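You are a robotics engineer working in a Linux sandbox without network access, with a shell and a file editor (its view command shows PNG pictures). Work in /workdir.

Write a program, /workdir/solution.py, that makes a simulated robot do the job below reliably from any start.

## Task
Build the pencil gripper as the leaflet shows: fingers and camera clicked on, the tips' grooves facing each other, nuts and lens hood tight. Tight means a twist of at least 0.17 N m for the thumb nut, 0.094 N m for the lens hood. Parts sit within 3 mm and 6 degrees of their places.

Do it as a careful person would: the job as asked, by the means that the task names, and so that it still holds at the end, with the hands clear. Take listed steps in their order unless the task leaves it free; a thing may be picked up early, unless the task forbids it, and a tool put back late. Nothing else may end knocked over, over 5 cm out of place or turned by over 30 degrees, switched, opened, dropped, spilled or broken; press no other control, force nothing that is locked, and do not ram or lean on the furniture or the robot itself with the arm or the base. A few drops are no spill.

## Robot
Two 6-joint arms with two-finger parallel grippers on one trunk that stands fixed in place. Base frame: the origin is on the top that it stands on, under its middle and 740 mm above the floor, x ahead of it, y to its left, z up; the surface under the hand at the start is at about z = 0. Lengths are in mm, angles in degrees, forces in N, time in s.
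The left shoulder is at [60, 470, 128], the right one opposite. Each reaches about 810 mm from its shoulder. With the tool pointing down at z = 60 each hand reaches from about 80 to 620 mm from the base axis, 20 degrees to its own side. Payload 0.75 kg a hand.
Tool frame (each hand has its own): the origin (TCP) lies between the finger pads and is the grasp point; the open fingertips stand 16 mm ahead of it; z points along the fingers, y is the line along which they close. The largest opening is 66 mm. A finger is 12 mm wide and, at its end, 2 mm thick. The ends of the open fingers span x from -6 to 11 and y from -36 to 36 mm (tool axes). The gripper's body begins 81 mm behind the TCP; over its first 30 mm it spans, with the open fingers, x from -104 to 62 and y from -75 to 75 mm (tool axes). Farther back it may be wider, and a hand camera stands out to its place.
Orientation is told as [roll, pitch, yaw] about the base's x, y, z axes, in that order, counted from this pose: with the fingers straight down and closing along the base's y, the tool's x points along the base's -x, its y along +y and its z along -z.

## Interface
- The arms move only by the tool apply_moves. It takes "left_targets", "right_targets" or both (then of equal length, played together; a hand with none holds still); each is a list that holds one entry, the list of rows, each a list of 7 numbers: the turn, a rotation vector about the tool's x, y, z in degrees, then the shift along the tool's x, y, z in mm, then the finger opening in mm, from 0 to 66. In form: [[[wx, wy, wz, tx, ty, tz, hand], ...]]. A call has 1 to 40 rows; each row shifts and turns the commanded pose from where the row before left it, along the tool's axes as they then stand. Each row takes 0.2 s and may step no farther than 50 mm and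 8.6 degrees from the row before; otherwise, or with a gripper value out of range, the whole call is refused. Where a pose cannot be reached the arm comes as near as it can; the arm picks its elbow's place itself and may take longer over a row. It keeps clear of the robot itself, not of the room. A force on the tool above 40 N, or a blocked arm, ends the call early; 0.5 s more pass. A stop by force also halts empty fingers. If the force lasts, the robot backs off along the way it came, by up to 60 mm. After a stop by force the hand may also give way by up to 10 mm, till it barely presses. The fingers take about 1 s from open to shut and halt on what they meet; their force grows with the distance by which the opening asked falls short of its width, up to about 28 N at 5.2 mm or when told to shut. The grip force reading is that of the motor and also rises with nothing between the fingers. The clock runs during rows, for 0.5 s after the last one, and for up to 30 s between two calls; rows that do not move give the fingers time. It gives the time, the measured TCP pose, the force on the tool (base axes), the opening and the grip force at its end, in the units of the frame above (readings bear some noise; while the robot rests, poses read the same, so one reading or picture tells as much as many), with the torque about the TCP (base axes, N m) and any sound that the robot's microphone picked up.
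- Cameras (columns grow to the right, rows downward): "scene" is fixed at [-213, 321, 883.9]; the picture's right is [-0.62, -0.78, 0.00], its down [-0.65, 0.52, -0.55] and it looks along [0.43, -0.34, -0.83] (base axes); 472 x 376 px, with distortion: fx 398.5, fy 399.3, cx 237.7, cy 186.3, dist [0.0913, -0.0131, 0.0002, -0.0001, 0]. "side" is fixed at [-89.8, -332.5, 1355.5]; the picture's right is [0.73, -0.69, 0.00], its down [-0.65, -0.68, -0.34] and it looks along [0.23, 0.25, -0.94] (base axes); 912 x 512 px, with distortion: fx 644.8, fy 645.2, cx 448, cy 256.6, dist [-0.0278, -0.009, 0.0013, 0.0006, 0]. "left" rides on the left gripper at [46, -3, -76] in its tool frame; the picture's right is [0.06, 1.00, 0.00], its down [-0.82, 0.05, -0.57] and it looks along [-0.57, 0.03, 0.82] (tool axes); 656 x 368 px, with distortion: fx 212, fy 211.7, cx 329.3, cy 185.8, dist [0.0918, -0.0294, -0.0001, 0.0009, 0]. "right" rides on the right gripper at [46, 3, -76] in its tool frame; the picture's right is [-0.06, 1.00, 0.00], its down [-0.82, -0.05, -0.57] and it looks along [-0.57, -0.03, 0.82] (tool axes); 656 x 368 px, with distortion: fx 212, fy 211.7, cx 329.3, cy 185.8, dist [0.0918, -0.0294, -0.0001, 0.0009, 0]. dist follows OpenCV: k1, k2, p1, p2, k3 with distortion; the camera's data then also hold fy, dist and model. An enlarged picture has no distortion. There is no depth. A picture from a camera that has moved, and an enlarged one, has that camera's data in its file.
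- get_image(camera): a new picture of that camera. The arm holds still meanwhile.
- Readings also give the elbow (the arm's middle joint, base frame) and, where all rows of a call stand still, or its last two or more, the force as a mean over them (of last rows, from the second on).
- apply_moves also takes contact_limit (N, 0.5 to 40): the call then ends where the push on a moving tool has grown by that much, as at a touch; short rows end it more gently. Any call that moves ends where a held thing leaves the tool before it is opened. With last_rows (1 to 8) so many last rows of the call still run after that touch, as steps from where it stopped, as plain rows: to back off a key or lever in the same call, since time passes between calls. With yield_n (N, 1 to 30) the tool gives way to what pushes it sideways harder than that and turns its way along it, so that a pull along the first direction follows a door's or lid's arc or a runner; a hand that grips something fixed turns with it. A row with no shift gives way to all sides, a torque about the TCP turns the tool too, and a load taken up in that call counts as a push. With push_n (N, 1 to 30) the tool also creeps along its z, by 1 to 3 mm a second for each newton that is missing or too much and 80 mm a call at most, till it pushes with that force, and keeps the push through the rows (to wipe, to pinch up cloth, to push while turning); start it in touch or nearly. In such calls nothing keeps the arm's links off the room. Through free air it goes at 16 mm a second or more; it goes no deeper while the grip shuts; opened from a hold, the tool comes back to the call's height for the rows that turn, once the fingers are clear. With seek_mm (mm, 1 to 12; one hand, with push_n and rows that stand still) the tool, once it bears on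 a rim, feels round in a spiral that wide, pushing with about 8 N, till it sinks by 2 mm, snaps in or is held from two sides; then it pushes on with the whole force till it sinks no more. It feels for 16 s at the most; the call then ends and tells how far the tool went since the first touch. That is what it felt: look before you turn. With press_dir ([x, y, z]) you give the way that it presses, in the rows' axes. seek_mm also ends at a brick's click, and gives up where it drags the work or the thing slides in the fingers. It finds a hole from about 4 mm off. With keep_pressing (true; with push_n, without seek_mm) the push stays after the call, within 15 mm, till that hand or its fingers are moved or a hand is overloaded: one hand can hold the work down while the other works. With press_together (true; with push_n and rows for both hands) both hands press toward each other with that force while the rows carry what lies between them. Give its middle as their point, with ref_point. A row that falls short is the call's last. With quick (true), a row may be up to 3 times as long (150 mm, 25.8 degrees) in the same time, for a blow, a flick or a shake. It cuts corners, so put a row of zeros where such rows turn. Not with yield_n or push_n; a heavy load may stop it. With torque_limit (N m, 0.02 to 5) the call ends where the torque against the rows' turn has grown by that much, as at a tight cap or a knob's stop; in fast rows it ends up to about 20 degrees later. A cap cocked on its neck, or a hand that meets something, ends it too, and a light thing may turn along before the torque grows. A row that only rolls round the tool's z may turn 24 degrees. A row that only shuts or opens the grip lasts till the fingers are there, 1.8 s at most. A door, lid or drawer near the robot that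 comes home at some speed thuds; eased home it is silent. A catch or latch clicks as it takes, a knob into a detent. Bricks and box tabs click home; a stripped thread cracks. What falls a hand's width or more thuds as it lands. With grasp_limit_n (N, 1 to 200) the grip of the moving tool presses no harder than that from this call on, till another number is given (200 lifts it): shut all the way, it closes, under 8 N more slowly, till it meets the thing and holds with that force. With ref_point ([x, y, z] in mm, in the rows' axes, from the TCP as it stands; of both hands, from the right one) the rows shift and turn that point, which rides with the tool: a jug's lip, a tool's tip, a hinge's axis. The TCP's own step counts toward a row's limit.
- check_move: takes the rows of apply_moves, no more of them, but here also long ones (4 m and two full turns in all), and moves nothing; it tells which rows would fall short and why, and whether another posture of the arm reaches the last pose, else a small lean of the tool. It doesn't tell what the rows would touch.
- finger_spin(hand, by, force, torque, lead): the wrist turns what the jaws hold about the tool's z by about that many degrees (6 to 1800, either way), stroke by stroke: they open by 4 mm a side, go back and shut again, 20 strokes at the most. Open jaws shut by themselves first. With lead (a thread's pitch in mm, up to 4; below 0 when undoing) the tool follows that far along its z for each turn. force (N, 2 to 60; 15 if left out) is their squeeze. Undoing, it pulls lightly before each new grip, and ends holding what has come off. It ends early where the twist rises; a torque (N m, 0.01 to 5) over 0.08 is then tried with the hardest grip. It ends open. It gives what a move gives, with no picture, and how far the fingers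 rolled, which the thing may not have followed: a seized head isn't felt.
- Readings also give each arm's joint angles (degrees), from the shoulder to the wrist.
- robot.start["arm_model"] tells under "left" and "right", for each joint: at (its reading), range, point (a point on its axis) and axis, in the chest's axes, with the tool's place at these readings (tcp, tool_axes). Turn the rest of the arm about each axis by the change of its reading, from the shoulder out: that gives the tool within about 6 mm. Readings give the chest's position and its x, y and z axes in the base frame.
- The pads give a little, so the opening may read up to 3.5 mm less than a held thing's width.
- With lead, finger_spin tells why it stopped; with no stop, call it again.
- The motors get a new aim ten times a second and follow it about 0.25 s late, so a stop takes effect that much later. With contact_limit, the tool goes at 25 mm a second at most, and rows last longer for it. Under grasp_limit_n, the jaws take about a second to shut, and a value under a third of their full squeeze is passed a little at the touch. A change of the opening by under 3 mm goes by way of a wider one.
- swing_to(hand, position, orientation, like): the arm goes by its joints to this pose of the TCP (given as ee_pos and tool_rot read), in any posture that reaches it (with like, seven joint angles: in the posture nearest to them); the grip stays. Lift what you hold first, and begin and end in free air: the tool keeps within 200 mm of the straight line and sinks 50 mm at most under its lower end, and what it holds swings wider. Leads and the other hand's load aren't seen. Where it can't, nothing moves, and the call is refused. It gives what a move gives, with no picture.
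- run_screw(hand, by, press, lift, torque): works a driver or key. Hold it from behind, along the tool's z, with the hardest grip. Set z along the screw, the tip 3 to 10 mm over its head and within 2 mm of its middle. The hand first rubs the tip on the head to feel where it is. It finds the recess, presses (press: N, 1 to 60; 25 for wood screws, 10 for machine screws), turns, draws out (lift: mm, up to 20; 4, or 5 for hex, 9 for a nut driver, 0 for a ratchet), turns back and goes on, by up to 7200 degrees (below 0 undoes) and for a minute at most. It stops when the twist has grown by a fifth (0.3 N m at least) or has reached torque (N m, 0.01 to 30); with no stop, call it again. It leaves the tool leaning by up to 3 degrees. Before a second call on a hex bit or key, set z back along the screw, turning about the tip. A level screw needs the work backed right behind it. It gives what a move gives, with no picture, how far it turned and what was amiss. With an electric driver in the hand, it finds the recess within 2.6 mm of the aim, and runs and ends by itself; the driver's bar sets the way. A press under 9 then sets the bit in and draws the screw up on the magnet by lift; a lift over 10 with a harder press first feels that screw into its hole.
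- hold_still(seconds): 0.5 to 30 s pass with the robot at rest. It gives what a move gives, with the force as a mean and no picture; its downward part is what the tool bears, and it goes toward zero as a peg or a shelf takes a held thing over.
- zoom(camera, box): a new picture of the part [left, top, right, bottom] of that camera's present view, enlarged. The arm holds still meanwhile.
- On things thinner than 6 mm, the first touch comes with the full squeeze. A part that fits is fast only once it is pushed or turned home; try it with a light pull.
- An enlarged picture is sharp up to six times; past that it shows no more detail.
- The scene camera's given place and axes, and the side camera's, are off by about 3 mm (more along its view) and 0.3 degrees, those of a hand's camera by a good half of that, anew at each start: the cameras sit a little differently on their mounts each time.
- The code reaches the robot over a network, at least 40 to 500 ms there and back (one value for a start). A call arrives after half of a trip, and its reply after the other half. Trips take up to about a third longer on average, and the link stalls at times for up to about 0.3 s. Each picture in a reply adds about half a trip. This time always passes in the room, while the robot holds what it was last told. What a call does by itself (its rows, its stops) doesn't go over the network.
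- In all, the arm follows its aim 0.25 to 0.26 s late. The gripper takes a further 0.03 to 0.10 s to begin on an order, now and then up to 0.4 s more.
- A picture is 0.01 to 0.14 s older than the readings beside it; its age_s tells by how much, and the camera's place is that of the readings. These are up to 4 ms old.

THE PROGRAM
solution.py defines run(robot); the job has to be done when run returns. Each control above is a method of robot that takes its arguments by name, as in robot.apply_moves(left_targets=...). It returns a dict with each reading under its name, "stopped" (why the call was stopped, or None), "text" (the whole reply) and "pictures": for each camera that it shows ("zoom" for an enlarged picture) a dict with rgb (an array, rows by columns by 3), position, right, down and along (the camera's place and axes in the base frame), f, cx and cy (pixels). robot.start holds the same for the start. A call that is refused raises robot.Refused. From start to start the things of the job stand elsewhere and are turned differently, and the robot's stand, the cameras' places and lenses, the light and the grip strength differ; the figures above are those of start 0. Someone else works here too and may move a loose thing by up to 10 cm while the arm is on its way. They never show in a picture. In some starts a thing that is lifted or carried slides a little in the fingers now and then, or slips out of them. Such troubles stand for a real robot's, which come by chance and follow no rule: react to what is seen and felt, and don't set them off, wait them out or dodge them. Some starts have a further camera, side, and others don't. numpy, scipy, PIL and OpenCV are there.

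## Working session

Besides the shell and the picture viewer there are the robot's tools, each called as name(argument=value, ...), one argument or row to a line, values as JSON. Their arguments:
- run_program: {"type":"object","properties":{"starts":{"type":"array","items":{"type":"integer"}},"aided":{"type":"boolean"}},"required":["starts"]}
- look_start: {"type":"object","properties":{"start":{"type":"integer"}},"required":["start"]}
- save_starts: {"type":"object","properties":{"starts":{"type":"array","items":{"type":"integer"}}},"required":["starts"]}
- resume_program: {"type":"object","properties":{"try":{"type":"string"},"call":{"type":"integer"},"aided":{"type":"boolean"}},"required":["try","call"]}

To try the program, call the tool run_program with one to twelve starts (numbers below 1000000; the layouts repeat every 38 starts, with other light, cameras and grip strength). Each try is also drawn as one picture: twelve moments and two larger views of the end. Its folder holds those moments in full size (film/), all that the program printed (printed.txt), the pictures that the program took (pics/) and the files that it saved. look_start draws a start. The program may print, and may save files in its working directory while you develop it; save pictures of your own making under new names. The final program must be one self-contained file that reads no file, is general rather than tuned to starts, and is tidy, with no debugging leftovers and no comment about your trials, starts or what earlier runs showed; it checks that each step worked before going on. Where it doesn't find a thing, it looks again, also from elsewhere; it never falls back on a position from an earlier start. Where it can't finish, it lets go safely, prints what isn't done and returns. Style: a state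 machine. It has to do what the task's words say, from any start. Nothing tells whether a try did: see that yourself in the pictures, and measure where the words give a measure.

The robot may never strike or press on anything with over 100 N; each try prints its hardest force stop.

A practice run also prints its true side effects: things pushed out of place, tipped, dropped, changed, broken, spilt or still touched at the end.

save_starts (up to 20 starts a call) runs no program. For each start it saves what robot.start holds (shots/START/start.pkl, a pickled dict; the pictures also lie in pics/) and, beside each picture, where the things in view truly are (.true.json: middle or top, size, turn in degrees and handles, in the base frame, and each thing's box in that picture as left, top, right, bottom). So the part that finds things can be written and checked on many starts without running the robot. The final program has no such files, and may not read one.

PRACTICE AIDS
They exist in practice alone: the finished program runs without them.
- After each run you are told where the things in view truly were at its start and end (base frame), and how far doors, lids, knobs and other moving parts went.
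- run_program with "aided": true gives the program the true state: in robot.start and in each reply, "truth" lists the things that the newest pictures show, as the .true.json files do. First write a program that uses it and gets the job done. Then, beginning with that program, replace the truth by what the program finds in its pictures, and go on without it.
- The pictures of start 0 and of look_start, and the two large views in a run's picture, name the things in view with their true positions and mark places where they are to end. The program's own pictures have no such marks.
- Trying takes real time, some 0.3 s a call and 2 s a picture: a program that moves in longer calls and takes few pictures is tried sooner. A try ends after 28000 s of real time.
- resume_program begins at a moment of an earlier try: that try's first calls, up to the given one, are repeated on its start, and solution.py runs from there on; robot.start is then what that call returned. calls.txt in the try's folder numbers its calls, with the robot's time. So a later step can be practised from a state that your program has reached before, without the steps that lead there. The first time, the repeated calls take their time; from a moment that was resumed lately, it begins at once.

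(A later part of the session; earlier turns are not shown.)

```bash
cd /workdir/dev; cat p_find.py; cat x_debug.py
```

```text
from p_sight import *

# ---------------------------------------------------------------- finding things

def likely_places(picture, kind, colours, free, scale):
    """Pixels round which edges of all directions and the kind's tints lie thick; scale is in pixels to the mm."""
    gx, gy = (cv2.Scharr(cv2.resize(picture.tone, colours.shape[1::-1], interpolation=cv2.INTER_AREA), -1, *way) / 32
              for way in ((1, 0), (0, 1)))
    tensor = np.dstack([(gx * gx).sum(2), (gx * gy).sum(2), (gy * gy).sum(2)])
    tinted = cv2.dilate(np.max([likeness(colours, tint) for tint in kind.tints], 0), np.ones((3, 3)))
    weight, size = free * tinted / (tensor[..., 0] + tensor[..., 2] + 0.1), 0.45 * kind.radius * scale / COARSE
    xx, xy, yy = cv2.GaussianBlur(tensor * weight[..., None], (0, 0), size, borderType=cv2.BORDER_CONSTANT).transpose(2, 0, 1)
    corner = ((xx + yy) / 2 - np.hypot((xx - yy) / 2, xy)) * size
    vs, us = np.nonzero((corner >= cv2.dilate(corner, np.ones((2 * int(size) + 1,) * 2))) & (corner > 0.12))
    return (np.c_[us, vs][np.argsort(-corner[vs, us])[:6]] + 0.5) * COARSE - 0.5


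def on_plane(picture, camera, pixel, height):
    ray = camera[:3, :3] @ np.r_[picture.rays(pixel), 1]
    return camera[:3, 3] + ray * (height - camera[2, 3]) / ray[2]


class Sighting:
    """A fit of a kind that lies on the table in one of its lays, or is propped (lay None).
    Of two readings of one place, that with more edges to show is worth more."""

    def __init__(self, kind, T, fit, score, lay):
        self.kind, self.T, self.fit, self.score, self.lay = kind, T, fit, score, lay
        self.middle, self.worth = carry(T, kind.centre), (score - FOUND) * np.sqrt(fit.length)

    def enter(self, eye, picture, thing=None):
        """Makes it a thing of the cell, or what is known of this thing."""
        thing = thing or eye.cell.add(self.kind, self.T, 0)
        thing.put_down(None, self.T, spread(50, 30) if self.lay is None else on_table(self.T, 50, 30), self.lay is None)
        thing.score, thing.resting = self.score, self.kind.rest is not None and self.lay is self.kind.lays[0]
        eye.accept(picture, thing, self.fit, self.kind.centre, self.kind.radius)
        return thing


def table_sightings(eye, picture, screen, kind, pixel, lay):
    """Tries the kind near the pixel, lying in this way and turned every way."""
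    camera, shape, centre, trials = eye.place(picture), kind.shape_at(lay), carry(lay, kind.centre), []
    spot = on_plane(picture, camera, pixel, centre[2])
    size = kind.radius * picture.f / norm(spot - camera[:3, 3])
    shrink, period = int(np.clip(size / 22, 2, 5)), 360 if lean_of(lay) > 1 else kind.period
    for yaw in np.linspace(0, period, int(period * DEG * size / (2.6 * shrink)) + 1, endpoint=False):
        T = at(*spot[:2], 0, yaw) @ at(*-centre[:2]) @ lay
        for score, shift, _ in slide(picture, shape, inv(camera) @ T, 0.8 * size + 8, screen, shrink, 1):
            if score > 0.33:
                trials.append((score, pose(on_plane(picture, camera, pixel + shift, centre[2]) - spot) @ T))
    for _, T in sorted(trials, key=lambda trial: -trial[0])[:4]:
        H = adjoint(inv(T)) @ eye.frame.motion()
        doubt = H @ eye.cell.estimate.cov @ H.T + on_table(T, 6, 8)
        fit = refine(picture, shape, inv(camera) @ T, inv(camera) @ T, doubt, screen, 3 + 2 * shrink, 4)
        yield Sighting(kind, T, fit, eye.rate(picture, shape, fit, screen), lay)


def ranked(sightings):
    return sorted((each for each in sightings if each.worth > 0), key=lambda each: -each.worth)


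def see_again(eye, picture):
    """Sees again the known things in the picture. Tells which of them should show well and don't."""
    missing = []
    for thing in sorted(eye.cell.lying(), key=lambda thing: -thing.kind.radius):
        share = eye.in_view(picture, thing)
        if share > 0.6 and eye.recognise(picture, thing) < 0.25 and share > 0.9:
            missing.append(thing)
    return missing


def scan(eye, picture, wanted, tipped=()):
    """Adds things of the wanted kinds, of which some may have tipped over.
    A thing of a poor score gives way to a better reading of the same place."""
    cell = eye.cell
    colours, scale = eye.colours(picture, picture.coarse()), picture.f / eye.frame.pose()[2, 3]
    for small in (False, True):
        doubtful = [thing for thing in cell.lying() if thing.score < SURE and thing.kind.radius <= 50]
        screen = eye.screen(picture, doubtful)
        free = 1 - cv2.dilate(covered(picture, screen), np.ones((3, 3)))
        if small:
            free *= 1 - too_broad(clutter(eye, picture, screen))
        for each in ranked(each for kind in wanted if (kind.radius <= 50) == small
                           for pixel in likely_places(picture, kind, colours, free, scale)
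                           for lay in (kind.lays if kind in tipped else kind.lays[:1])
                           for each in table_sightings(eye, picture, screen, kind, pixel, lay)):
            centre = carry(eye.place(picture) @ each.fit.T, each.kind.centre)
            rivals = [thing for thing in cell.things if thing.holds(centre, 4)]
            if all(thing in doubtful and thing.score < each.score - 0.03 for thing in rivals):
                cell.things = [thing for thing in cell.things if thing not in rivals]
                each.enter(eye, picture)


def sides_of(kind, step):
    """Directions, step radians apart, from which the kind can be seen; those that look alike count once."""
    index = np.arange(int(4 * np.pi / step ** 2)) + 0.5
    z, angle = 1 - 2 * index / len(index), index * np.pi * (3 - np.sqrt(5))
    likes, kept = np.array(kind.likes)[:, :3, :3], np.zeros((0, 3))
    for way in np.c_[np.sqrt(1 - z * z) * np.cos(angle), np.sqrt(1 - z * z) * np.sin(angle), z]:
        if not (kept @ (likes @ way).T > np.cos(0.7 * step)).any():
            kept = np.r_[kept, [way]]
    return kept


def unexplained(picture, known):
    """The picture with little heed for the edges of the known shape."""
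    marks = np.zeros(picture.size[::-1], np.uint8)
    us, vs = picture.project(outline(known, SAME, picture, None, 2)[0]).round().astype(int).clip(0, picture.size - 1).T
    marks[vs, us] = 1
    return picture.heeding(1 - 0.75 * cv2.dilate(marks, round_kernel(7)))


def propped_sightings(eye, picture, screen, kind, spot):
    """Tries the kind with its middle near the spot, turned every way in space. The picture heeds no known edges."""
    camera, middle, trials = eye.place(picture), pose(kind.centre), []
    spot, shape = carry(inv(camera), spot), kind.shape.placed(inv(middle))
    size = kind.radius * picture.f / norm(spot)
    shrink = int(np.clip(size / 14, 1, 10))
    for way in sides_of(kind, 0.3):
        facing = aligning(way, -unit(spot))
        for score, shift, spin in slide(picture, shape, pose(spot) @ facing, 0.7 * size + 8, None, shrink, 1, np.arange(0, 360, 10) * DEG):
            trials.append((score, shifted_in_view(picture, pose(spot, rot(unit(spot) * spin)) @ facing, shift)))
    for _, T in sorted(trials, key=lambda trial: -trial[0])[:8]:
        doubt = spread((4, 4, 0.06 * norm(spot)), 12, middle @ aligning((0, 0, 1), unit(T[:3, 3]) @ T[:3, :3]))
        T = start = T @ inv(middle)
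        for reach in (4 + 2 * shrink, 6):
            fit = refine(picture, kind.shape, T, start, doubt, screen, reach, 4)
            T = fit.T
        yield Sighting(kind, camera @ T, fit, eye.rate(picture, kind.shape, fit, screen, False), None)


def propped_guesses(eye, picture, kind, terrain):
    """The few places of a panorama where the kind most likely lies on other things."""
    known, camera, sightings = eye.screen(picture), eye.place(picture), []
    picture = unexplained(picture, known)
    colours = eye.colours(picture, picture.coarse())
    free = cv2.resize(picture.heed ** 2, colours.shape[1::-1], interpolation=cv2.INTER_AREA) * (1 - too_broad(clutter(eye, picture, known)))
    for pixel in likely_places(picture, kind, colours, free, picture.f / (camera[2, 3] - 40)):
        for height in (15, 65, 110, 150):
            spot = on_plane(picture, camera, pixel, height)
            if terrain.clearance(ring(disc(kind.radius), 0) + spot, 12) < 25 + 0.5 * kind.radius:
                sightings += [each for each in propped_sightings(eye, picture, known, kind, spot) if terrain.bears(kind, each.T, 20)]
    best = []
    for each in sorted(sightings, key=lambda each: -each.score):
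        if each.score > 0.3 and all(norm(each.middle - other.middle) > 30 for other in best):
            best.append(each)
    return best[:3]


def study(eye, kind, T, terrain):
    """Looks closely where the kind seems to lie at T, and enters the best reading: on the table, or on other things."""
    picture, middle = eye.aim(carry(T, kind.shape.corners()), 20 + 0.3 * kind.radius), carry(T, kind.centre)
    see_again(eye, picture)
    screen, pixel = eye.screen(picture), picture.project(carry(inv(eye.place(picture)), middle))
    lying = ranked(each for lay in kind.lays for each in table_sightings(eye, picture, screen, kind, pixel, lay)
                   if not any(thing.holds(each.middle, 0) for thing in eye.cell.things))
    propped = ranked(each for each in propped_sightings(eye, unexplained(picture, screen), screen, kind, middle)
                     if terrain.bears(kind, each.T, 8) and all(each.fit.quality > other.fit.quality + 0.05 for other in lying[:1]))
    return any(each.enter(eye, picture) for each in ranked(lying[:1] + propped[:1])[:1])


def confirm(eye, part):
    """Looks closely at a loose part and at its neighbours. Tells whether it is there, be it turned or tipped over."""
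    kind, picture = part.kind, eye.aim(part.corners(), 22)
    looser = spread(3, 6, pose(kind.centre)) if part.propped else on_table(part.pose(), 6, 10)
    fit, screen = eye.refit(picture, part, [(SAME, looser)]), eye.screen(picture, [part])
    score = max(eye.rate(picture, part.shape(), fit, screen, not part.propped), fit.quality - CLEAR + FOUND)
    pixel = picture.project(carry(inv(eye.place(picture)), part.middle()))
    others = ranked(each for lay in kind.lays if not part.propped for each in table_sightings(eye, picture, screen, kind, pixel, lay))
    if others and others[0].worth > 1.15 * Sighting(kind, part.pose(), fit, score, None).worth:
        others[0].enter(eye, picture, part)
    elif score < FOUND or not eye.see(picture, part, fit=fit):
        return False
    for thing in eye.cell.lying():
        if thing is not part and thing.kind is not BASE and eye.in_view(picture, thing) > 0.6:
            eye.recognise(picture, thing)
    return True


def round_kernel(size):
    return cv2.getStructuringElement(cv2.MORPH_ELLIPSE, (size, size))


def clutter(eye, picture, known):
    """The coarse pixels that show neither bare table, nor a mere line on it, nor the known shape."""
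    edges = norm(np.dstack([cv2.Scharr(picture.tone, -1, 1, 0), cv2.Scharr(picture.tone, -1, 0, 1)])) / 32 > 0.4
    busy = cv2.resize(edges.astype(np.float32), tuple(picture.size // COARSE), interpolation=cv2.INTER_AREA) > 0.3
    busy |= likeness(eye.colours(picture, picture.coarse()), 'table') < 0.2
    busy = (busy & (cv2.dilate(covered(picture, known), round_kernel(11)) == 0)).astype(np.uint8)
    return cv2.morphologyEx(cv2.morphologyEx(busy, cv2.MORPH_CLOSE, round_kernel(17)), cv2.MORPH_OPEN, round_kernel(13))


def too_broad(busy):
    """The clutter that is too broad to be a small part, as a printed card is."""
    core = (cv2.blur(busy.astype(np.float32), (61, 31)) > 0.8).astype(np.uint8)
    return cv2.dilate(core, np.ones((35, 65))) * cv2.morphologyEx(busy, cv2.MORPH_CLOSE, round_kernel(31))


class Ground:
    """Where the table has been seen bare, and where something stands that is none of the known things."""
    CORNER, SIZE, STEP = np.array([-200, -900]), np.array([1100, 1800]), 4

    def __init__(self):
        self.seen, self.bare = np.zeros((2, *self.SIZE // self.STEP), bool)
        self.height = self.wall = np.zeros(self.seen.shape, np.float32)

    def mark(self, eye, picture, camera):
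        busy = clutter(eye, picture, sum(thing.shape().placed(inv(camera) @ thing.pose()) for thing in eye.cell.things))
        cells = (np.indices(self.seen.shape).transpose(1, 2, 0) + 0.5) * self.STEP + self.CORNER
        pixels = picture.project(carry(inv(camera), np.pad(cells, ((0, 0), (0, 0), (0, 1)))))
        seen = picture.inside(pixels, 12)
        self.seen |= seen
        self.bare |= seen & (picture.sample(pixels / COARSE, cv2.dilate(busy, round_kernel(3)))[..., 0] == 0)
        self.rebuild()

    def rebuild(self):
        """Unknown things are taken to be as high as a tall part. Behind the last bare place, a card may lean."""
        rows = np.arange(len(self.bare), dtype=np.float32)[:, None]
        last = np.where(self.seen.any(0), (self.bare * rows).max(0, keepdims=True), len(rows)).astype(np.float32)
        last = cv2.morphologyEx(last, cv2.MORPH_OPEN, np.ones((1, 21)))
        self.wall = np.clip((rows - np.maximum(last, (440 - self.CORNER[0]) / self.STEP)) * self.STEP * 1.85, 0, 268)
        self.height = np.maximum(self.wall, 60 * (self.seen & ~self.bare & (self.wall == 0)))
        self.height = np.maximum(self.height, cv2.dilate(self.wall * (self.wall > 65), np.ones((5, 5))))

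    def walled(self, point):
        return self.wall[tuple(np.clip((point[:2] - self.CORNER) // self.STEP, 0, np.array(self.wall.shape) - 1).astype(int))] > 25


def covered(picture, shape):
    """The coarse pixels that the shape, given in the camera's axes, covers."""
    width, height = picture.size // COARSE
    pixels = (np.dstack(np.meshgrid(np.arange(width), np.arange(height))).reshape(-1, 2) + 0.5) * COARSE - 0.5
    return (shape.cast(picture.rays(pixels))[1] >= 0).reshape(height, width).astype(np.float32)


class Cell:
    """The robot and all that it knows of its table."""

    def __init__(self, robot):
        self.link, self.estimate, self.ground, self.things = Link(robot), Estimate(), Ground(), []
        self.arms = self.link.arms = [Arm(self.link, self.estimate, side) for side in ('left', 'right')]
        for arm in self.arms:
            arm.eye = Eye(self, arm)
            self.add(PEDESTAL, at(*arm.shoulder[:2, 3]), 0)
        self.add(POLE, at(), 0)

    def add(self, kind, T, doubt):
        self.things.append(Thing(self.estimate, kind, None, T, doubt))
        return self.things[-1]

    def lying(self):
        """The base and the loose parts."""
        return [thing for thing in self.things if thing.parent is None and (thing.kind.grips or thing.kind is BASE)]

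    def take_up(self, part, arm, turn, hold):
        """The fingers have shut on the part: they centre it and square it, and leave the rest of its pose as it was.
        From here on its axes are those of the turn of its symmetry that the hold goes by."""
        if part.resting:
            self.add(part.kind.rest, part.pose(), on_table(part.pose(), 1.5, 2))
        off = twist_between(PADS, inv(arm.pose()) @ part.pose() @ turn @ hold @ PADS) * (1, 0, 1, 0, 1, 0)
        part.resting, part.held = False, True
        part.put(arm.tool, twisted(PADS, off) @ inv(hold @ PADS), spread(0.1, 0.3))
        part.loosen(in_hand(part, 0.4, 1.0))
from p_job import *
# dev only: trace to trace.txt, overlays to ov_*.jpg, states to state_*.pkl / pic_*.gz
import os,sys,time,pickle,gzip
np.set_printoptions(precision=2,suppress=True,linewidth=200)
_T=open('trace.txt','w');_N=[0,0,0.];_T0=time.process_time()
def say(*a): print(f'[{_N[0]}]',*a,file=_T,flush=True)
def tw(t): return np.r_[t[:3],t[3:]/DEG].round(2)
_call=Link.call
def call(self,name,**k):
    r=_call(self,name,**k);_N[0]+=1
    if name in('apply_moves','finger_spin','hold_still','swing_to'):
        s=k.get('hand') or ('left' if 'left_targets' in k else 'right');a=[x for x in self.arms if x.side==s][0]
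        more=[l for l in r['text'].split('\n') if not l.startswith(('left','right','chest','t:','stops so far','chest')) or 'out of reach' in l]
        qc=solve_joints(a.sign,inv(a.shoulder)@a.command)
        say('    ',name[:5],s[0],len(k.get(s+'_targets',[[]])[0]),a.pose()[:3,3].round(1),'lag',wrap(qc-a.joints).round(2),'F',a.force.round(1),'' if not any(t.parent is a.tool for t in _C[0].things) else 'h %.1f'%[t for t in _C[0].things if t.parent is a.tool][0].pose()[2,3],'Mz',r[s+'_wrist_torque'][2],'w',a.width,'g',r[s+'_grasp_force'],{x:v for x,v in k.items() if not x.endswith('targets') and name!='swing_to'} or '',*more)
    return r
Link.call=call
def dots(im,p,shape,X,screen,sp,c):
    for u,v in p.project(carry(X,outline(shape,X,p,screen,sp)[0])).round().astype(int):
        if 0<=v<im.shape[0] and 0<=u<im.shape[1]: im[v,u]=c
def bright(p): return (255*(p.rgb/255.)**.7).astype(np.uint8)
def save(im,name): _N[1]+=1;cv2.imwrite(f'ov_{_N[0]:04d}_{_N[1]:03d}_{name.split()[-1]}.jpg',im[...,::-1],[1,92])
def draw(picture,shape,T,screen,name,T0=None):
    im=bright(picture)
    if T0 is not None: dots(im,picture,shape,T0,screen,7,(255,0,255))
    dots(im,picture,shape,T,screen,3,(0,255,255));save(im,name)
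_refit=Eye.refit
def refit(self,picture,thing,*a):
    T0=thing.pose();c0=self.cell.estimate.cov[thing.slot,thing.slot].copy();f=_refit(self,picture,thing,*a)
    if abs(c0-self.cell.estimate.cov[thing.slot,thing.slot]).max()>0: say('  LOOSE fit',thing.kind.name,tw(twist_between(T0,self.place(picture)@f.T)))
    return f
Eye.refit=refit
def logged(name):
    fn=getattr(Eye,name)
    def g(self,picture,thing,*a,fit=None):
        T0=inv(self.place(picture))@thing.pose();a=list(a)
        if a and isinstance(a[-1],Fit): fit=a.pop()
        f=fit or self.fit(picture,thing);sc=self.screen(picture,[thing]);r=fn(self,picture,thing,*a,fit=f)
        if picture.size[0]!=STRIP[0]:
            say('  fit',self.name,thing.kind.name,'q %.2f n %d f %.0f'%(f.quality,f.length,picture.f),'moved',tw(twist_between(T0,f.T)),'score %.2f'%r if name=='recognise' else '')
            if name=='see' and (thing.kind is not BASE or f.quality<.6): draw(picture,thing.shape(),f.T,sc,thing.kind.name,T0)
        return r
    setattr(Eye,name,g)
logged('see');logged('recognise')
_enter=Sighting.enter
def enter(self,eye,picture,thing=None):
    r=_enter(self,eye,picture,thing)
    if picture.size[0]!=STRIP[0] or _J[0].base:
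        say('  SIGHTED',self.kind.name,'lay',None if self.lay is None else [l is self.lay for l in self.kind.lays].index(True),r.middle().round(),'up',r.pose()[2,:3],'score %.2f q %.2f'%(self.score,self.fit.quality))
        if picture.size[0]!=STRIP[0]: draw(picture,r.shape(),self.fit.T,None,'new'+self.kind.name.split()[-1])
    return r
Sighting.enter=enter
_confirm=confirm
def confirm(eye,part):
    r=_confirm(eye,part)
    if not r: p=_P[0];draw(p,part.shape(),inv(eye.place(p))@part.pose(),None,'gone'+part.kind.name.split()[-1])
    return r
_pg=propped_guesses
def propped_guesses(eye,p,kind,terrain):
    t=time.process_time();r=_pg(eye,p,kind,terrain);im=bright(p)
    for g in r: dots(im,p,kind.shape,g.fit.T,None,2,(255,255,0))
    say('  guesses %.0fs'%(time.process_time()-t),[(carry(g.T,kind.centre).round().tolist(),round(float(g.score),2)) for g in r])
    if r: save(im,'guess')
    return r
_study=study
def study(eye,kind,T,terrain):
    r=_study(eye,kind,T,terrain)
    if not r: p=_P[0];draw(p,kind.shape,inv(eye.place(p))@T,None,'none'+kind.name.split()[-1]);say('  STUDY none',carry(T,kind.centre).round())
    return r
_proof=proof
def proof(*a):
    r=_proof(*a)
    if sys._getframe(1).f_code.co_name=='examine': say('  proof %.2f'%r)
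    return r
_scan=scan
def scan(eye,p,*a,**k):
    _scan(eye,p,*a,**k);im=bright(p)
    for t in eye.cell.lying(): dots(im,p,t.shape(),inv(eye.place(p))@t.pose(),None,2,(0,255,255))
    save(im,'pan')
def groundmap(c):
    G=c.ground;im=np.dstack([np.minimum(G.height*3,255),G.bare*90,G.seen*90]).astype(np.uint8);im=cv2.resize(im,None,fx=2,fy=2,interpolation=0)
    for t in c.things: cv2.polylines(im,[((cv2.convexHull(t.corners()[:,:2].astype(np.float32))[:,0]-G.CORNER)/2)[:,::-1].astype(np.int32)],True,(255,255,255))
    cv2.imwrite(f'ground_{_N[0]:04d}.png',im[::-1,::-1][70:480,140:-140,::-1])
def calib(a): say('  calib',a.side,a.links.offsets.round(2),tw(twist_between(a.shoulder,a.stand.local)),tw(twist_between(a.mount,a.camera.local)),tw(twist_between(np.eye(4),a.tool.local)))
_C=[None];_J=[None];_P=[None];_S=[''];_ci=Cell.__init__;_ji=Job.__init__
def ci(self,robot): _C[0]=self;_ci(self,robot)
def ji(self,robot): _J[0]=self;_ji(self,robot)
Cell.__init__=ci;Job.__init__=ji
def traced(name):
    f=getattr(Job,name)
    def g(self,*a):
        e=self.errand;_S[0]=name;st=self.step if self.remaining() else None
        say('==',name,STEPS.index(st) if st else 19,'cpu %.0f'%time.process_time(),*a)
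        if name in('approach','grasp') or name=='carry' and e.take.opening is None: say('   plan',e.arm.side,e.part.kind.name,e.part.pose()[:3,3].round(),'tilt %.0f'%lean_of(e.part.pose()),'cost %.1f'%e.cost,'lean %.0f'%lean_of(e.hold.tool),'w %.1f'%e.hold.width,'open',e.take.opening,e.put and e.put.opening,'ROUGH'*e.hold.rough,'yaw %.0f'%yaw_of(e.grasp_pose()@DOWN),'RELAY %s'%e.spot[:3,3].round() if e.spot is not None else '')
        if name in('insert','press','release','start_thread','centre') and e.part.held: say('   part vs seat',tw(twist_between(self.place(),e.part.pose())),'in hand',tw(twist_between(inv(e.hold.tool),e.part.local)))
        r=f(self,*a)
        if name=='verify' and st in self.mounted: say('   MOUNTED',e.part.kind.name,tw(twist_between(st.seat,e.part.local)),'base',self.base.pose()[:3,3],'%.2f'%yaw_of(self.base.pose()));calib(e.arm)
        if name in('survey','search'): say('   things',[(t.kind.name.split()[-1],*map(int,t.pose()[:2,3]),round(float(t.score),2)) for t in self.cell.lying() if name=='survey' or t.kind is st.kind]);groundmap(self.cell)
        return r
    setattr(Job,name,g)
for n in 'survey search calibrate choose approach grasp review carry rethink set_down lay_aside align insert wiggle press centre start_thread run_down tighten leave_thread release verify inspect finish recover back_off return_to_thread let_go report'.split(): traced(n)

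KN={k.name:k for k in globals().copy().values() if isinstance(k,Kind)}
class P(pickle.Pickler):
    def persistent_id(s,o):
        if isinstance(o,Kind) and KN.get(o.name) is o: return o.name
        if isinstance(o,Step): return 'step %d'%STEPS.index(o)
        if o is _C[0].link.robot: return 'robot'
        if isinstance(o,type) and globals().get(o.__name__) is o: return 'class '+o.__name__
    def reducer_override(s,o):
        if isinstance(o,Picture): return object.__new__,(Picture,),{k:v for k,v in o.__dict__.items() if k in('f','centre','size','read','turn')}
        if isinstance(o,Eye): return object.__new__,(Eye,),dict(o.__dict__,data={'dist':o.data['dist']})
        if isinstance(o,Thing): return object.__new__,(Thing,),dict(o.__dict__,relief=None)
        if type(o).__name__ in globals() and globals()[type(o).__name__] is type(o): return object.__new__,(type(o),),o.__dict__
        return NotImplemented
def load(f,robot):
    class U(pickle.Unpickler):
        def persistent_load(s,i): return robot if i=='robot' else globals()[i[6:]] if i.startswith('class ') else STEPS[int(i[5:])] if i.startswith('step ') else KN[i]
    return U(gzip.open(f,'rb')).load()
def dump(o,f):
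    try:
        with gzip.open(f,'wb',1) as g: P(g).dump(o)
    except Exception as x: say('no state',x)
_choose=Job.choose
def choose(self):
    f=f'state_{_N[0]}.gz';os.path.exists(f) or dump(self,f);return _choose(self)
Job.choose=choose
def kept(name):
    fn=getattr(Eye,name)
    def g(self,*a,**k):
        p=_P[0]=fn(self,*a,**k);dump((_J[0],self,p,cv2.imencode('.jpg',p.rgb,[1,98,cv2.IMWRITE_JPEG_SAMPLING_FACTOR,0x111111])[1],_S[0]),f'pic_{_N[0]}.gz');return p
    setattr(Eye,name,g)
kept('aim');kept('panorama')
def resume(robot,f):
    j=_J[0]=load(f,robot);_C[0]=j.cell;_N[0]=int(f.split('_')[-1][:-3]);j.survey=j.choose;j.run()
```

```bash
cd /workdir/dev; cat tr.py; cat ed.py; grep -n 'heard: .*pop' ../runs/02[3-8]_*/trace.txt | cut -c1-230
```

```text
# tr.py RUN [from] [to] [-v] : compact view of a trace
import sys,glob,re
v='-v' in sys.argv;a=[x for x in sys.argv[1:] if x!='-v']
d=glob.glob(f'/workdir/runs/{a[0]}')[0];lo=int(a[1]) if len(a)>1 else 0;hi=int(a[2]) if len(a)>2 else 1e9
st=''
for l in open(d+'/trace.txt'):
    m=re.match(r'\[(\d+)\]\s*(.*)',l)
    if not m: continue
    n,t=int(m[1]),re.sub(r' +',' ',m[2]).replace('[ ','[').replace(' ]',']')
    if t.startswith('=='): st=t.split()[1]
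    if not lo<=n<=hi: continue
    if t.startswith(('apply','swing','finge','hold_')):
        extra=re.search(r' g [-\d.]+ (.*)',t);extra=extra[1].strip() if extra else ''
        if not v:
            if st not in('insert','wiggle','press','tighten','screw') and not extra: continue
            t=re.sub(r'lag \[.*?\] ','',t);t=re.sub(r' Mz [-\d.]+','',t) if st not in('tighten','screw') else t;t=t.replace('apply ','')
    elif not v and (t.startswith('calib') or t.startswith('fit') and float(re.search(r' q ([\d.]+)',t)[1])>.6 or t.startswith('==') and st not in('insert','wiggle','recover','align','set_down')): continue
    print(n,t[:420])
def sub(f,a,b,n=1):
    s=open(f).read();assert s.count(a)>=1,(f,a);assert n==0 or s.count(a)==n,(f,a,s.count(a));open(f,'w').write(s.replace(a,b))
def cut(f,a,b,new):
    s=open(f).read();i=s.index(a);j=s.index(b,i) if b else len(s);open(f,'w').write(s[:i]+new+s[j:])
../runs/025_start19/trace.txt:1529:[1049]      apply r 1 [370.   -2.1 126.3] lag [ 0.02 -1.16 -0.34  0.02 -0.12  0.5 ] F [-5.4 -6.1 -4.7]  Mz -0.02 w 20.1 g 33.3  heard: pop
../runs/025_start21/trace.txt:1603:[1095]      apply r 2 [370.9   0.4 120.4] lag [ 0.08 -0.72  0.53 -0.09 -0.56  0.92] F [ 1.4  3.9 -1. ]  Mz 0.02 w 20.0 g 32.1  heard: pop
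../runs/025_start24/trace.txt:1338:[865]      apply r 20 [307.5  17.8 108.3] lag [-51.77 -25.48  49.89  -2.82  -2.06 176.04] F [ -4.7 -10.3  -4.2] h 106.2 Mz -0.01 w 27.3 g 33.5  heard: pop stopped in row 4 (right hand): the force
../runs/028_start34/trace.txt:2477:[1856]      apply r 2 [374.9  -0.4 120.5] lag [-0.05 -1.01 -0.17  0.08  0.22  0.38] F [ 8.5 12.4  3. ]  Mz 0.02 w 20.3 g 23.3  heard: pop
../runs/028_start36/trace.txt:1061:[710]      apply r 1 [275.6 -65.9 132. ] lag [ 0.   -1.41  0.1  -0.01 -0.24  0.06] F [-3.9 -6.2 -3.2] h 91.3 Mz -0.01 w 6.8 g 33.3  heard: pop
```

```bash
cd /workdir/dev; python tr.py 028_start34 1690 1900 -v | cut -c1-170 | awk 'NR<30 || NR>150'
```

```text
1690 apply r 1 [373.8 -1.6 112.4] lag [-0.04 -1.64 -0.44 0.05 0.15 -0.02] F [8.8 12.1 3.3] Mz -0.03 w 30.2 g 0.1 
1691 apply r 3 [373.8 -1.6 112.1] lag [-0.04 -1.62 -0.54 0.05 0.23 -0.02] F [2.7 4.2 0.1] Mz -0.02 w 30.2 g 0.0 
1692 apply r 3 [373.8 -1.6 112.2] lag [-0.04 -1.62 -0.53 0.05 0.23 -0.02] F [5. 7.3 1.6] Mz 0.0 w 20.7 g 23.2 
1693 apply r 6 [373.3 -1.2 112.1] lag [-0.03 -1.45 -0.87 -0.13 0.52 0.44] F [3.4 4.8 0.8] Mz 0.02 w 20.5 g 22.6 {'torque_limit': 0.08}
1694 apply r 3 [373.1 -2.3 112.4] lag [-0.05 -1.42 -0.86 0.05 0.21 0.28] F [-1.5 -2.6 -2.6] Mz 0.02 w 29.6 g 0.0 
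1695 apply r 4 [372.8 -2.8 111.9] lag [-0.04 -1.43 -0.95 -0.02 0.14 0.07] F [-6. -9.7 -4.9] Mz -0.07 w 29.6 g 0.0 
1696 apply r 3 [374.2 -1.1 113.9] lag [-0.01 -1.63 0.25 0.04 -0.48 0.17] F [-0.5 -0.7 -0.3] Mz 0.0 w 29.6 g 0.0 
1697 apply r 1 [374.2 -1.1 113.8] lag [-0.04 -1.63 -0.15 0.05 -0.1 -0.] F [1.3 1.2 -0.9] Mz -0.03 w 29.6 g 0.0 
1698 apply r 3 [374.2 -1.1 113.9] lag [-0.03 -1.62 -0.16 0.05 -0.11 -0.] F [1.1 1.8 -0.5] Mz -0.04 w 29.6 g 0.1 
1699 apply r 3 [374.7 -1.2 113.3] lag [0. -1.52 -0.45 0.05 0.19 0.02] F [8.2 11.6 6.2] Mz 0.01 w 21.1 g 23.0 
1700 apply r 6 [374.8 -1.6 113.4] lag [0.08 -1.52 -0.45 -0.06 0.1 0.59] F [-4.4 -6.6 1.1] Mz 0.01 w 21.1 g 22.8 {'torque_limit': 0.08}
1701 apply r 3 [375.1 -1.7 113.5] lag [0.07 -1.52 -0.43 0.08 0.11 0.12] F [-1.3 -2. -1.7] Mz 0.02 w 30.0 g 0.2 
1702 apply r 4 [373.8 -2.7 111.4] lag [0.05 -1.52 -0.83 -0.05 0.03 -0.21] F [-7.2 -9.9 -4.4] Mz -0.04 w 30.0 g 0.1 
1703 apply r 3 [373.7 -1.1 112.4] lag [-0.02 -1.58 -0.72 0.09 0.16 0.09] F [4.4 5.8 1.6] Mz 0.0 w 30.0 g 0.1 
1704 apply r 1 [373.7 -0.9 110.1] lag [-0.06 -1.59 -0.67 0.03 0.37 0.] F [10.4 13.5 5.8] Mz 0.0 w 30.0 g 0.4 
1705 apply r 3 [373.7 -0.9 110.1] lag [-0.05 -1.55 -0.77 0.03 0.44 0.01] F [9.4 13.1 4.6] Mz 0.01 w 30.0 g 0.1 
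1706 apply r 3 [374.6 -1.7 110.6] lag [0.04 -1.48 -0.81 0.12 0.42 0.01] F [7. 9.7 2.8] Mz 0.0 w 20.9 g 23.0 
1707 apply r 6 [374. -1.6 112.8] lag [0.06 -1.46 -0.41 -0.06 -0. 0.3] F [-8. -11.6 -6.6] Mz 0.01 w 20.9 g 22.5 {'torque_limit': 0.08}
1708 apply r 3 [374.3 -1.2 112.8] lag [0.05 -1.47 -0.39 -0.04 0.12 0.3] F [3.8 5.1 1.4] Mz 0.0 w 29.8 g 0.1 
1709 apply r 4 [374.2 -1.6 112.9] lag [0.07 -1.46 -0.39 -0.06 0.02 -0.05] F [-3.8 -7. -2.6] Mz -0.04 w 29.8 g 0.1 
1710 apply r 3 [374.4 -1.2 112.6] lag [0.05 -1.33 -0.69 -0.04 0.4 -0.01] F [7.3 9.6 5.3] Mz 0.0 w 20.9 g 23.3 
1711 apply r 6 [374.2 -1.6 112.7] lag [0.06 -1.32 -0.7 -0.04 0.27 0.29] F [-3.7 -6.1 0.3] Mz 0.05 w 20.7 g 22.7 {'torque_limit': 0.08}
1712 apply r 3 [374.5 -1.7 112.7] lag [0.04 -1.3 -0.73 0.12 0.3 0.26] F [0.6 0.9 -0.6] Mz -0.01 w 29.8 g 0.1 
1713 apply r 4 [373.9 -1.8 113.4] lag [0.05 -1.29 -0.62 -0.04 0.11 0.02] F [0.4 1.4 0.9] Mz -0.03 w 29.8 g 0.1 
1714 apply r 3 [374.3 -2. 113.5] lag [0.02 -1.28 -0.61 0.14 0.11 0.05] F [1.6 1.6 0.1] Mz 0.04 w 20.1 g 23.0 
1715 apply r 6 [374.4 -1.8 115.1] lag [0.06 -1.28 -0.31 0.06 -0.08 0.34] F [5.3 7.4 2.7] Mz 0.05 w 20.1 g 22.9 {'torque_limit': 0.08}
1716 apply r 3 [374.2 -2.1 115.2] lag [0.06 -1.27 -0.32 0.06 -0.2 0.34] F [-4. -5.8 -2.2] Mz -0.02 w 30.2 g 0.1 
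1717 apply r 4 [374.2 -1.7 113.3] lag [0.07 -1.29 -0.63 -0.06 0.2 0.] F [2.5 3.7 1.8] Mz 0.0 w 30.2 g 0.1 
1718 apply r 3 [374.4 -1.9 113.3] lag [0.04 -1.26 -0.69 0.11 0.23 0.03] F [4.9 6.6 2.9] Mz 0.03 w 20.1 g 23.0 
1840 apply r 3 [374.1 -2.3 113.1] lag [0.12 -1.33 -0.73 0.06 0.24 0.05] F [4.7 6. 2.1] Mz 0.0 w 30.2 g 0.0 
1841 apply r 4 [373.5 -1.8 114.5] lag [0.11 -1.35 -0.42 -0.16 -0.01 -0.07] F [-1.6 -2.3 -1.4] Mz -0.04 w 30.2 g 0.1 
1842 apply r 3 [373.8 -2. 114.5] lag [0.1 -1.31 -0.5 -0.04 0.08 -0.07] F [4.1 5.7 2.6] Mz 0.0 w 20.9 g 23.1 
1843 apply r 6 [373.9 -2.2 114.7] lag [0.14 -1.31 -0.47 -0.07 -0. 0.7] F [7.3 8.4 5.7] Mz 0.06 w 20.9 g 23.1 {'torque_limit': 0.08}
1844 apply r 3 [373.7 -2. 114.8] lag [0.07 -1.28 -0.5 0.08 0.03 0.11] F [1.4 1.4 0.8] Mz 0.04 w 29.8 g 0.0 
1845 apply r 4 [373.8 -1.5 114.7] lag [0.07 -1.29 -0.52 -0.03 0.2 -0.18] F [1.1 0. 0.4] Mz -0.03 w 29.8 g 0.0 
1846 apply r 3 [373.5 -2. 114.8] lag [0.07 -1.28 -0.5 -0.02 0.01 0.12] F [-1.7 -2.9 0.3] Mz -0.05 w 21.1 g 23.3 
1847 apply r 6 [373.5 -2.3 114.9] lag [0.09 -1.32 -0.41 -0.01 -0.13 25.89] F [-5.6 -7.5 0.] Mz -0.01 w 21.1 g 22.6 {'torque_limit': 0.08} stopped in row 3 (right hand): t
1847 == tighten 18 cpu 690
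1848 apply r 3 [374.5 -2.1 114.1] lag [0.01 0.02 -0.18 0.18 0.37 0.01] F [5. 6.3 2.1] Mz -0.01 w 30.0 g 0.0 
1849 apply r 2 [373.4 -2.7 114.4] lag [-0.01 0.05 -0.19 0.06 0.05 -0.11] F [-5. -7.6 -2.9] Mz -0.03 w 30.0 g 0.0 
1850 apply r 3 [373.9 -1.3 115.1] lag [0.1 -0.17 -0.24 0.03 -0.11 0.13] F [-0.6 -1.3 -0.7] Mz 0.03 w 30.0 g 0.0 
1851 apply r 1 [374.8 -1.1 115.3] lag [-0.05 -1.3 -0.61 0.16 0.48 -0.01] F [8. 11.8 0.5] Mz 0.01 w 30.0 g 0.0 
1852 apply r 3 [374.7 -1. 116.5] lag [-0.07 -1.17 -0.62 0.18 0.45 -0.02] F [10.4 14.3 1.6] Mz 0.01 w 30.0 g 0.1 
1853 apply r 3 [374.3 -1.5 117.4] lag [-0.07 -1.04 -0.7 0.18 0.35 -0.02] F [5.3 7.2 0.2] Mz -0.02 w 20.3 g 22.8 
1854 apply r 2 [374.4 -1.4 117.8] lag [-0.08 -1.03 -0.63 0.2 0.32 0.17] F [0.4 -1.9 -0.7] Mz 0.03 w 20.3 g 23.3 
1855 apply r 2 [374.7 -1.6 118.2] lag [-0.07 -1.01 -0.6 0.27 0.31 0.77] F [1.7 1.4 0.1] Mz 0.09 w 20.3 g 22.8 
1856 apply r 2 [374.9 -0.4 120.5] lag [-0.05 -1.01 -0.17 0.08 0.22 0.38] F [8.5 12.4 3.] Mz 0.02 w 20.3 g 23.3 heard: pop
1857 apply r 2 [375. -0.7 120.4] lag [-0.01 -0.97 -0.24 0.07 0.23 0.72] F [1.6 1.8 -2.4] Mz 0.02 w 20.3 g 23.3 
1858 apply r 2 [375.2 -0.8 120.4] lag [0.03 -0.8 -0.57 -0.01 0.52 0.94] F [12.3 14.6 5.6] Mz 0.12 w 20.3 g 23.0 
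1859 apply r 2 [375.1 -1.3 120.1] lag [0.04 -0.77 -0.69 0.02 0.49 0.99] F [5.2 6.5 -0.8] Mz 0.13 w 20.3 g 23.1 
1860 apply r 2 [375. -1.6 120.3] lag [0.06 -0.72 -0.74 -0. 0.46 0.85] F [8.3 10.5 2.6] Mz 0.21 w 20.3 g 23.1 
1861 apply r 2 [374.9 -1.8 120.5] lag [0.03 -0.68 -0.78 0.09 0.41 1.15] F [2.6 3.4 -0.1] Mz 0.19 w 20.3 g 23.3 
1862 apply r 2 [374.8 -2.2 121.] lag [0.05 -0.68 -0.67 0.08 0.22 1.16] F [-5.8 -9.2 -6.6] Mz 0.19 w 20.3 g 22.9 
1862 == leave_thread 18 cpu 690
1863 apply r 5 [374.9 -2.5 121.5] lag [0. -1.78 -0.24 -0.08 0.18 0.65] F [12. 16.7 1.7] Mz 0.15 w 20.3 g 22.9 
1864 apply r 1 [375. -2.4 121.6] lag [-0.05 -1.31 -0.6 -0.01 0.31 0.48] F [11.1 15.1 3.3] Mz 0.14 w 20.3 g 22.6 
1865 apply r 3 [375.1 -2.4 121.7] lag [-0.05 -1.24 -0.7 -0.01 0.41 0.48] F [10.4 14.5 2.6] Mz 0.19 w 20.3 g 23.0 
1866 apply r 6 [375.4 -2.4 121.8] lag [-0.05 -1.73 0.15 0.08 -0.08 0.77] F [10.4 14.8 2.8] Mz 0.16 w 20.3 g 23.2 
1867 apply r 1 [375.4 -2.5 122.] lag [-0.05 -1.37 -0.47 -0. 0.13 0.48] F [3.2 4.8 -2.7] Mz 0.13 w 20.3 g 22.4 
1868 apply r 3 [375.6 -2.5 122.6] lag [-0.03 -1.31 -0.45 0. 0.14 0.48] F [3.4 5.5 -1.7] Mz 0.12 w 20.3 g 23.4 
1869 apply r 7 [375.8 -2.8 122.6] lag [-0.02 -1.56 0.4 0.02 -0.4 0.46] F [9.9 13.6 4.] Mz 0.13 w 20.3 g 23.2 
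1870 apply r 1 [375.8 -2.9 122.7] lag [-0.05 -1.23 -0.73 -0. 0.37 0.38] F [6.2 9.4 -0.7] Mz 0.1 w 20.3 g 23.0 
1871 apply r 3 [375.8 -3. 123.] lag [-0.05 -1.21 -0.73 -0. 0.35 0.38] F [5.4 8.2 -0.5] Mz 0.1 w 20.3 g 23.5 
1872 apply r 8 [376.5 -3.1 121.1] lag [-0.09 -0.11 0.09 0.28 -0.02 0.49] F [6.7 9.1 7.4] Mz 0.11 w 20.3 g 22.6 
1873 apply r 1 [376.3 -3.6 121.] lag [0. -1.42 -0.43 -0.11 -0.03 0.36] F [-0.8 -1. -5.] Mz 0.09 w 20.3 g 22.5 
1874 apply r 3 [376.7 -3.6 121.7] lag [0.03 -1.35 -0.42 -0.09 0. 0.37] F [-2.4 -2.6 -4.9] Mz 0.07 w 20.3 g 22.9 
1875 apply r 9 [378.8 -3.9 117.1] lag [0.05 0.93 0.33 0.26 -0.09 0.69] F [6.2 6.5 12.8] Mz 0.14 w 20.5 g 22.3 
1876 apply r 1 [378.9 -4.4 117.1] lag [-0.01 -1.36 -0.51 -0.03 0.11 0.52] F [3.3 3.9 -0.9] Mz 0.05 w 20.5 g 22.3 
1877 apply r 3 [379. -4.3 117.6] lag [0.02 -1.33 -0.46 -0.1 0.08 0.54] F [2. 3.5 -1.6] Mz 0.12 w 20.5 g 22.9 
1878 apply r 3 [380. -3.4 118.6] lag [0.07 -1.23 -0.5 -0.15 0.5 0.57] F [7.3 10.9 0.5] Mz 0.0 w 29.4 g 0.1 
1878 == release 18 cpu 690
1879 apply r 1 [380.6 -3.4 119.2] lag [0.01 -1.36 -0.41 -0.05 0.2 0.06] F [6.9 10.5 0.] Mz -0.01 w 29.4 g 0.1 
1880 apply r 3 [380.8 -3.2 119.7] lag [0.02 -1.31 -0.42 -0.04 0.28 0.07] F [6.9 9.8 -0.] Mz 0.03 w 29.4 g 0.1 
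1881 apply r 9 [381. -3.2 174.5] lag [-0.03 0.54 -0.68 0. 0.22 0.22] F [-9. -12. -6.1] Mz -0.02 w 29.4 g 0.1 
1881 == verify 18 cpu 690
1882 apply r 3 [381. -3.2 175.] lag [-0.03 0.53 -0.56 0. 0.14 0.22] F [-8.3 -11.6 -5.5] Mz 0.01 w 65.9 g 0.1 
1883 swing r 0 [381. -3.4 175.3] lag [-0.05 -1.33 -0.26 0.02 -0.04 -0.03] F [1.2 2.8 0.5] Mz -0.01 w 65.9 g 0.1 
1884 fit right base q 0.77 n 786 f 739 moved [-0.24 0.09 -0.26 -0.02 0.07 0.03] 
1884 proof 0.72
1884 fit right lens hood q 0.77 n 800 f 739 moved [-0.24 0.71 1.16 0.2 -0.04 -1.21] 
1884 MOUNTED lens hood [-0.11 0.01 0.05 0.01 -0.05 -1.31] base [326.17 -0.88 -0.01] -90.19
1884 calib right [0.98 0.29 -0.28 -3.86 -0.91 0.67] [-0.58 2.45 0.93 -0.2 -0.19 0.08] [-1.7 -0.3 -1.63 -0.1 0.06 -0.01] [0.14 -0.12 -0.06 0.01 -0.01 -0.]
1884 == choose 19 cpu 691
1884 == finish 19 cpu 691
1885 apply r 26 [375.9 -441.1 289.2] lag [-0.14 -1.55 -0.1 0.18 0.12 0.04] F [7. 1.1 3.3] Mz -0.07 w 65.9 g 0.0 
1886 swing r 0 [375.3 -441. 289.4] lag [-0.06 -1.18 -0.39 -0.02 -0.1 -0.01] F [-1.4 1.3 -3.7] Mz -0.08 w 65.9 g 0.1 
1886 == report 19 cpu 691
```

```bash
cd /workdir/dev; python tr.py 028_start36 698 722 -v | cut -c1-190
```

```text
698 swing r 0 [275.9 -64.4 155.3] lag [0.01 -1.37 -0.4 -0.01 0.08 0.04] F [-0.4 -0.5 -2.4] h 114.8 Mz 0.0 w 6.8 g 32.6 
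699 fit right gripper finger q 0.79 n 512 f 212 moved [-0.01 -0.55 -1.05 -1.11 0.06 -0.14] 
699 fit right base q 0.76 n 318 f 212 moved [0.14 -0.04 0.02 -0.01 -0.02 -0.] 
699 fit right slotted cover q 0.89 n 689 f 212 moved [-0.06 0.16 -0.51 0.24 -0. -0.15] 
699 fit right toothed jaw q 0.76 n 105 f 212 moved [0.5 0.4 -2.08 0.11 -0.35 -0.54] 
699 == align 13 cpu 149
700 apply r 4 [274.6 -66.6 145.8] lag [-0.12 -2.46 0.01 0.1 -0.25 0.24] F [5.5 10.3 2.1] h 105.1 Mz 0.03 w 6.8 g 33.0 
701 apply r 3 [274.7 -65.3 145.9] lag [0. -1.36 -0.32 -0.09 -0.28 -0.02] F [0.5 0.7 -0.4] h 105.2 Mz 0.03 w 6.8 g 32.6 
702 apply r 3 [274.8 -65.2 146.] lag [0.03 -1.35 -0.3 -0.22 -0. 0.] F [-2. -3.5 -2.8] h 105.3 Mz -0.04 w 6.8 g 32.5 
703 apply r 3 [274.8 -65.4 144.4] lag [-0.17 -0.07 -0.35 -0.02 0.34 0.15] F [-0.6 -0.6 2.] h 103.7 Mz -0.03 w 6.8 g 33.2 
704 fit right gripper finger q 0.82 n 1053 f 427 moved [0.08 -0.42 -0.52 -0.66 -0.04 0.19] 
704 fit right base q 0.82 n 198 f 427 moved [-0.04 0.15 -0.08 0.02 0.02 -0.05] 
704 fit right slotted cover q 0.73 n 1380 f 427 moved [-0.22 0.06 -0.09 0.17 -0.11 0.03] 
704 fit right toothed jaw q 0.94 n 66 f 427 moved [0.25 -0.11 -0.69 0.08 -0.26 -0.24] 
705 apply r 3 [274.9 -65.7 135.5] lag [0.04 -0.16 -0.42 -0. 0.03 0.1] F [-1.6 -3.2 0.6] h 94.9 Mz 0.03 w 6.8 g 32.8 
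705 == insert 13 cpu 150
705 part vs seat [-0.37 0.26 7.9 0.14 0.76 0.27] in hand [-0.06 -1.08 -1.15 -2.2 0.07 0.07]
706 apply r 6 [274.2 -66.3 130.3] lag [-0.19 -2.23 0.05 0.06 -0.35 -0.03] F [5.6 10. 2.4] h 89.6 Mz 0.02 w 6.8 g 32.9 
707 apply r 5 [274.6 -66. 129.1] lag [-0.18 0.46 0.24 -0.03 -0.46 -0.18] F [-1.6 -3.2 11.7] h 88.4 Mz 0.01 w 6.8 g 32.8 heard: snap
707 == press 13 cpu 150
707 part vs seat [0.19 0.32 1.42 -0.19 -0.37 -0.06] in hand [-0.06 -1.08 -1.15 -2.2 0.07 0.07]
708 apply r 5 [274.9 -65.9 129.2] lag [0.02 0.48 0.34 -0.06 -0.53 -0.17] F [-1.6 -3.4 13.2] h 88.4 Mz 0.06 w 6.8 g 33.4 
708 == centre 13 cpu 150
708 part vs seat [0.29 0.08 1.45 -0.19 -0.42 -0.09] in hand [-0.06 -1.08 -1.15 -2.2 0.07 0.07]
709 apply r 3 [275.2 -66.9 130.2] lag [0.05 -1.45 0.02 -0.08 -0.1 0.13] F [-4.4 -6.7 -6.6] h 89.5 Mz -0.04 w 6.8 g 33.1 
709 == release 13 cpu 150
709 part vs seat [0.29 -0.28 2.54 -0.16 0. 0.] in hand [-0.06 -1.08 -1.15 -2.2 0.07 0.07]
710 apply r 1 [275.6 -65.9 132.] lag [0. -1.41 0.1 -0.01 -0.24 0.06] F [-3.9 -6.2 -3.2] h 91.3 Mz -0.01 w 6.8 g 33.3 heard: pop
711 apply r 3 [275.8 -65.6 132.5] lag [0. -1.42 0.2 -0.01 -0.27 0.05] F [-2.7 -5. -2.5] h 91.7 Mz -0.03 w 15.8 g 0.1 
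712 apply r 9 [276. -64.7 178.6] lag [-0. -2.73 -0.51 -0.05 0.2 0.13] F [0.9 0.3 -4.3] Mz 0.04 w 15.8 g 0.0 
712 == verify 13 cpu 150
713 apply r 3 [276.1 -64.4 180.4] lag [-0. -2.64 -0.31 -0.06 0.11 0.09] F [2.2 3.1 -2.7] Mz 0.02 w 66.1 g 0.1 
714 swing r 0 [276. -64.3 180.7] lag [-0.01 -1.34 -0.24 0.01 -0.02 -0.01] F [0.7 2. 0.5] Mz 0.01 w 66.1 g 0.1 
715 fit right base q 0.79 n 1116 f 538 moved [-0.1 -0.15 -0.14 -0.04 -0.04 -0.02] 
715 proof 0.73
715 fit right gripper finger q 0.77 n 1112 f 538 moved [1.4 -0.02 2.51 5.57 -0.83 0.23] 
715 MOUNTED gripper finger [0.67 -0.29 0.08 4.74 -0.66 0.15] base [271.79 -50.53 -0.03] -89.87
715 calib right [0.37 -0.11 0.21 -1.08 -1.57 -2.68] [-2.26 0.03 0.69 -0.15 -0.09 0.03] [0.2 4.27 1.7 0.08 -0.04 0.08] [0.02 -0.08 -0.02 -0.01 -0.02 -0.01]
715 == choose 14 cpu 150
715 == approach 14 cpu 150
715 plan right grooved tip [454. -286. 0.] tilt 0 cost 0.5 lean 0 w 18.3 open 32.3 26.3 yaw 40 
716 apply r 22 [458.1 -285.2 70.8] lag [0.06 -0.31 0.55 -0. -0.61 0.33] F [0.5 0.5 3.2] Mz -0.02 w 66.1 g 0.1 
717 swing r 0 [458.1 -285.4 70.6] lag [0.03 -1.42 -0.22 0. -0.06 0.1] F [-0.5 0. -1.8] Mz -0.01 w 66.1 g 0.1 
718 fit right grooved tip q 0.83 n 917 f 661 moved [0.18 -0.14 1.46 0.23 0.03 -0.05] 
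719 == grasp 14 cpu 151
719 plan right grooved tip [454. -286. 0.] tilt 0 cost 0.0 lean 0 w 18.3 open 32.3 26.3 yaw 40 
720 apply r 4 [454.9 -282. 64.4] lag [-0.17 -0.22 0.1 0.23 -0.34 -0.25] F [0.9 -0.2 3.] Mz 0.04 w 32.0 g 0.1 
721 apply r 8 [455. -283.9 27.4] lag [-0.22 -0.07 -0.12 0.14 -0.31 -0.14] F [1.3 -0.3 3.1] Mz 0.0 w 32.0 g 0.0 
722 apply r 3 [457.1 -283.2 26.3] lag [0.02 -0.09 -0.3 -0.18 -0.23 -0.02] F [-0.2 -0.5 2.8] Mz -0.03 w 32.0 g 0.1 
```

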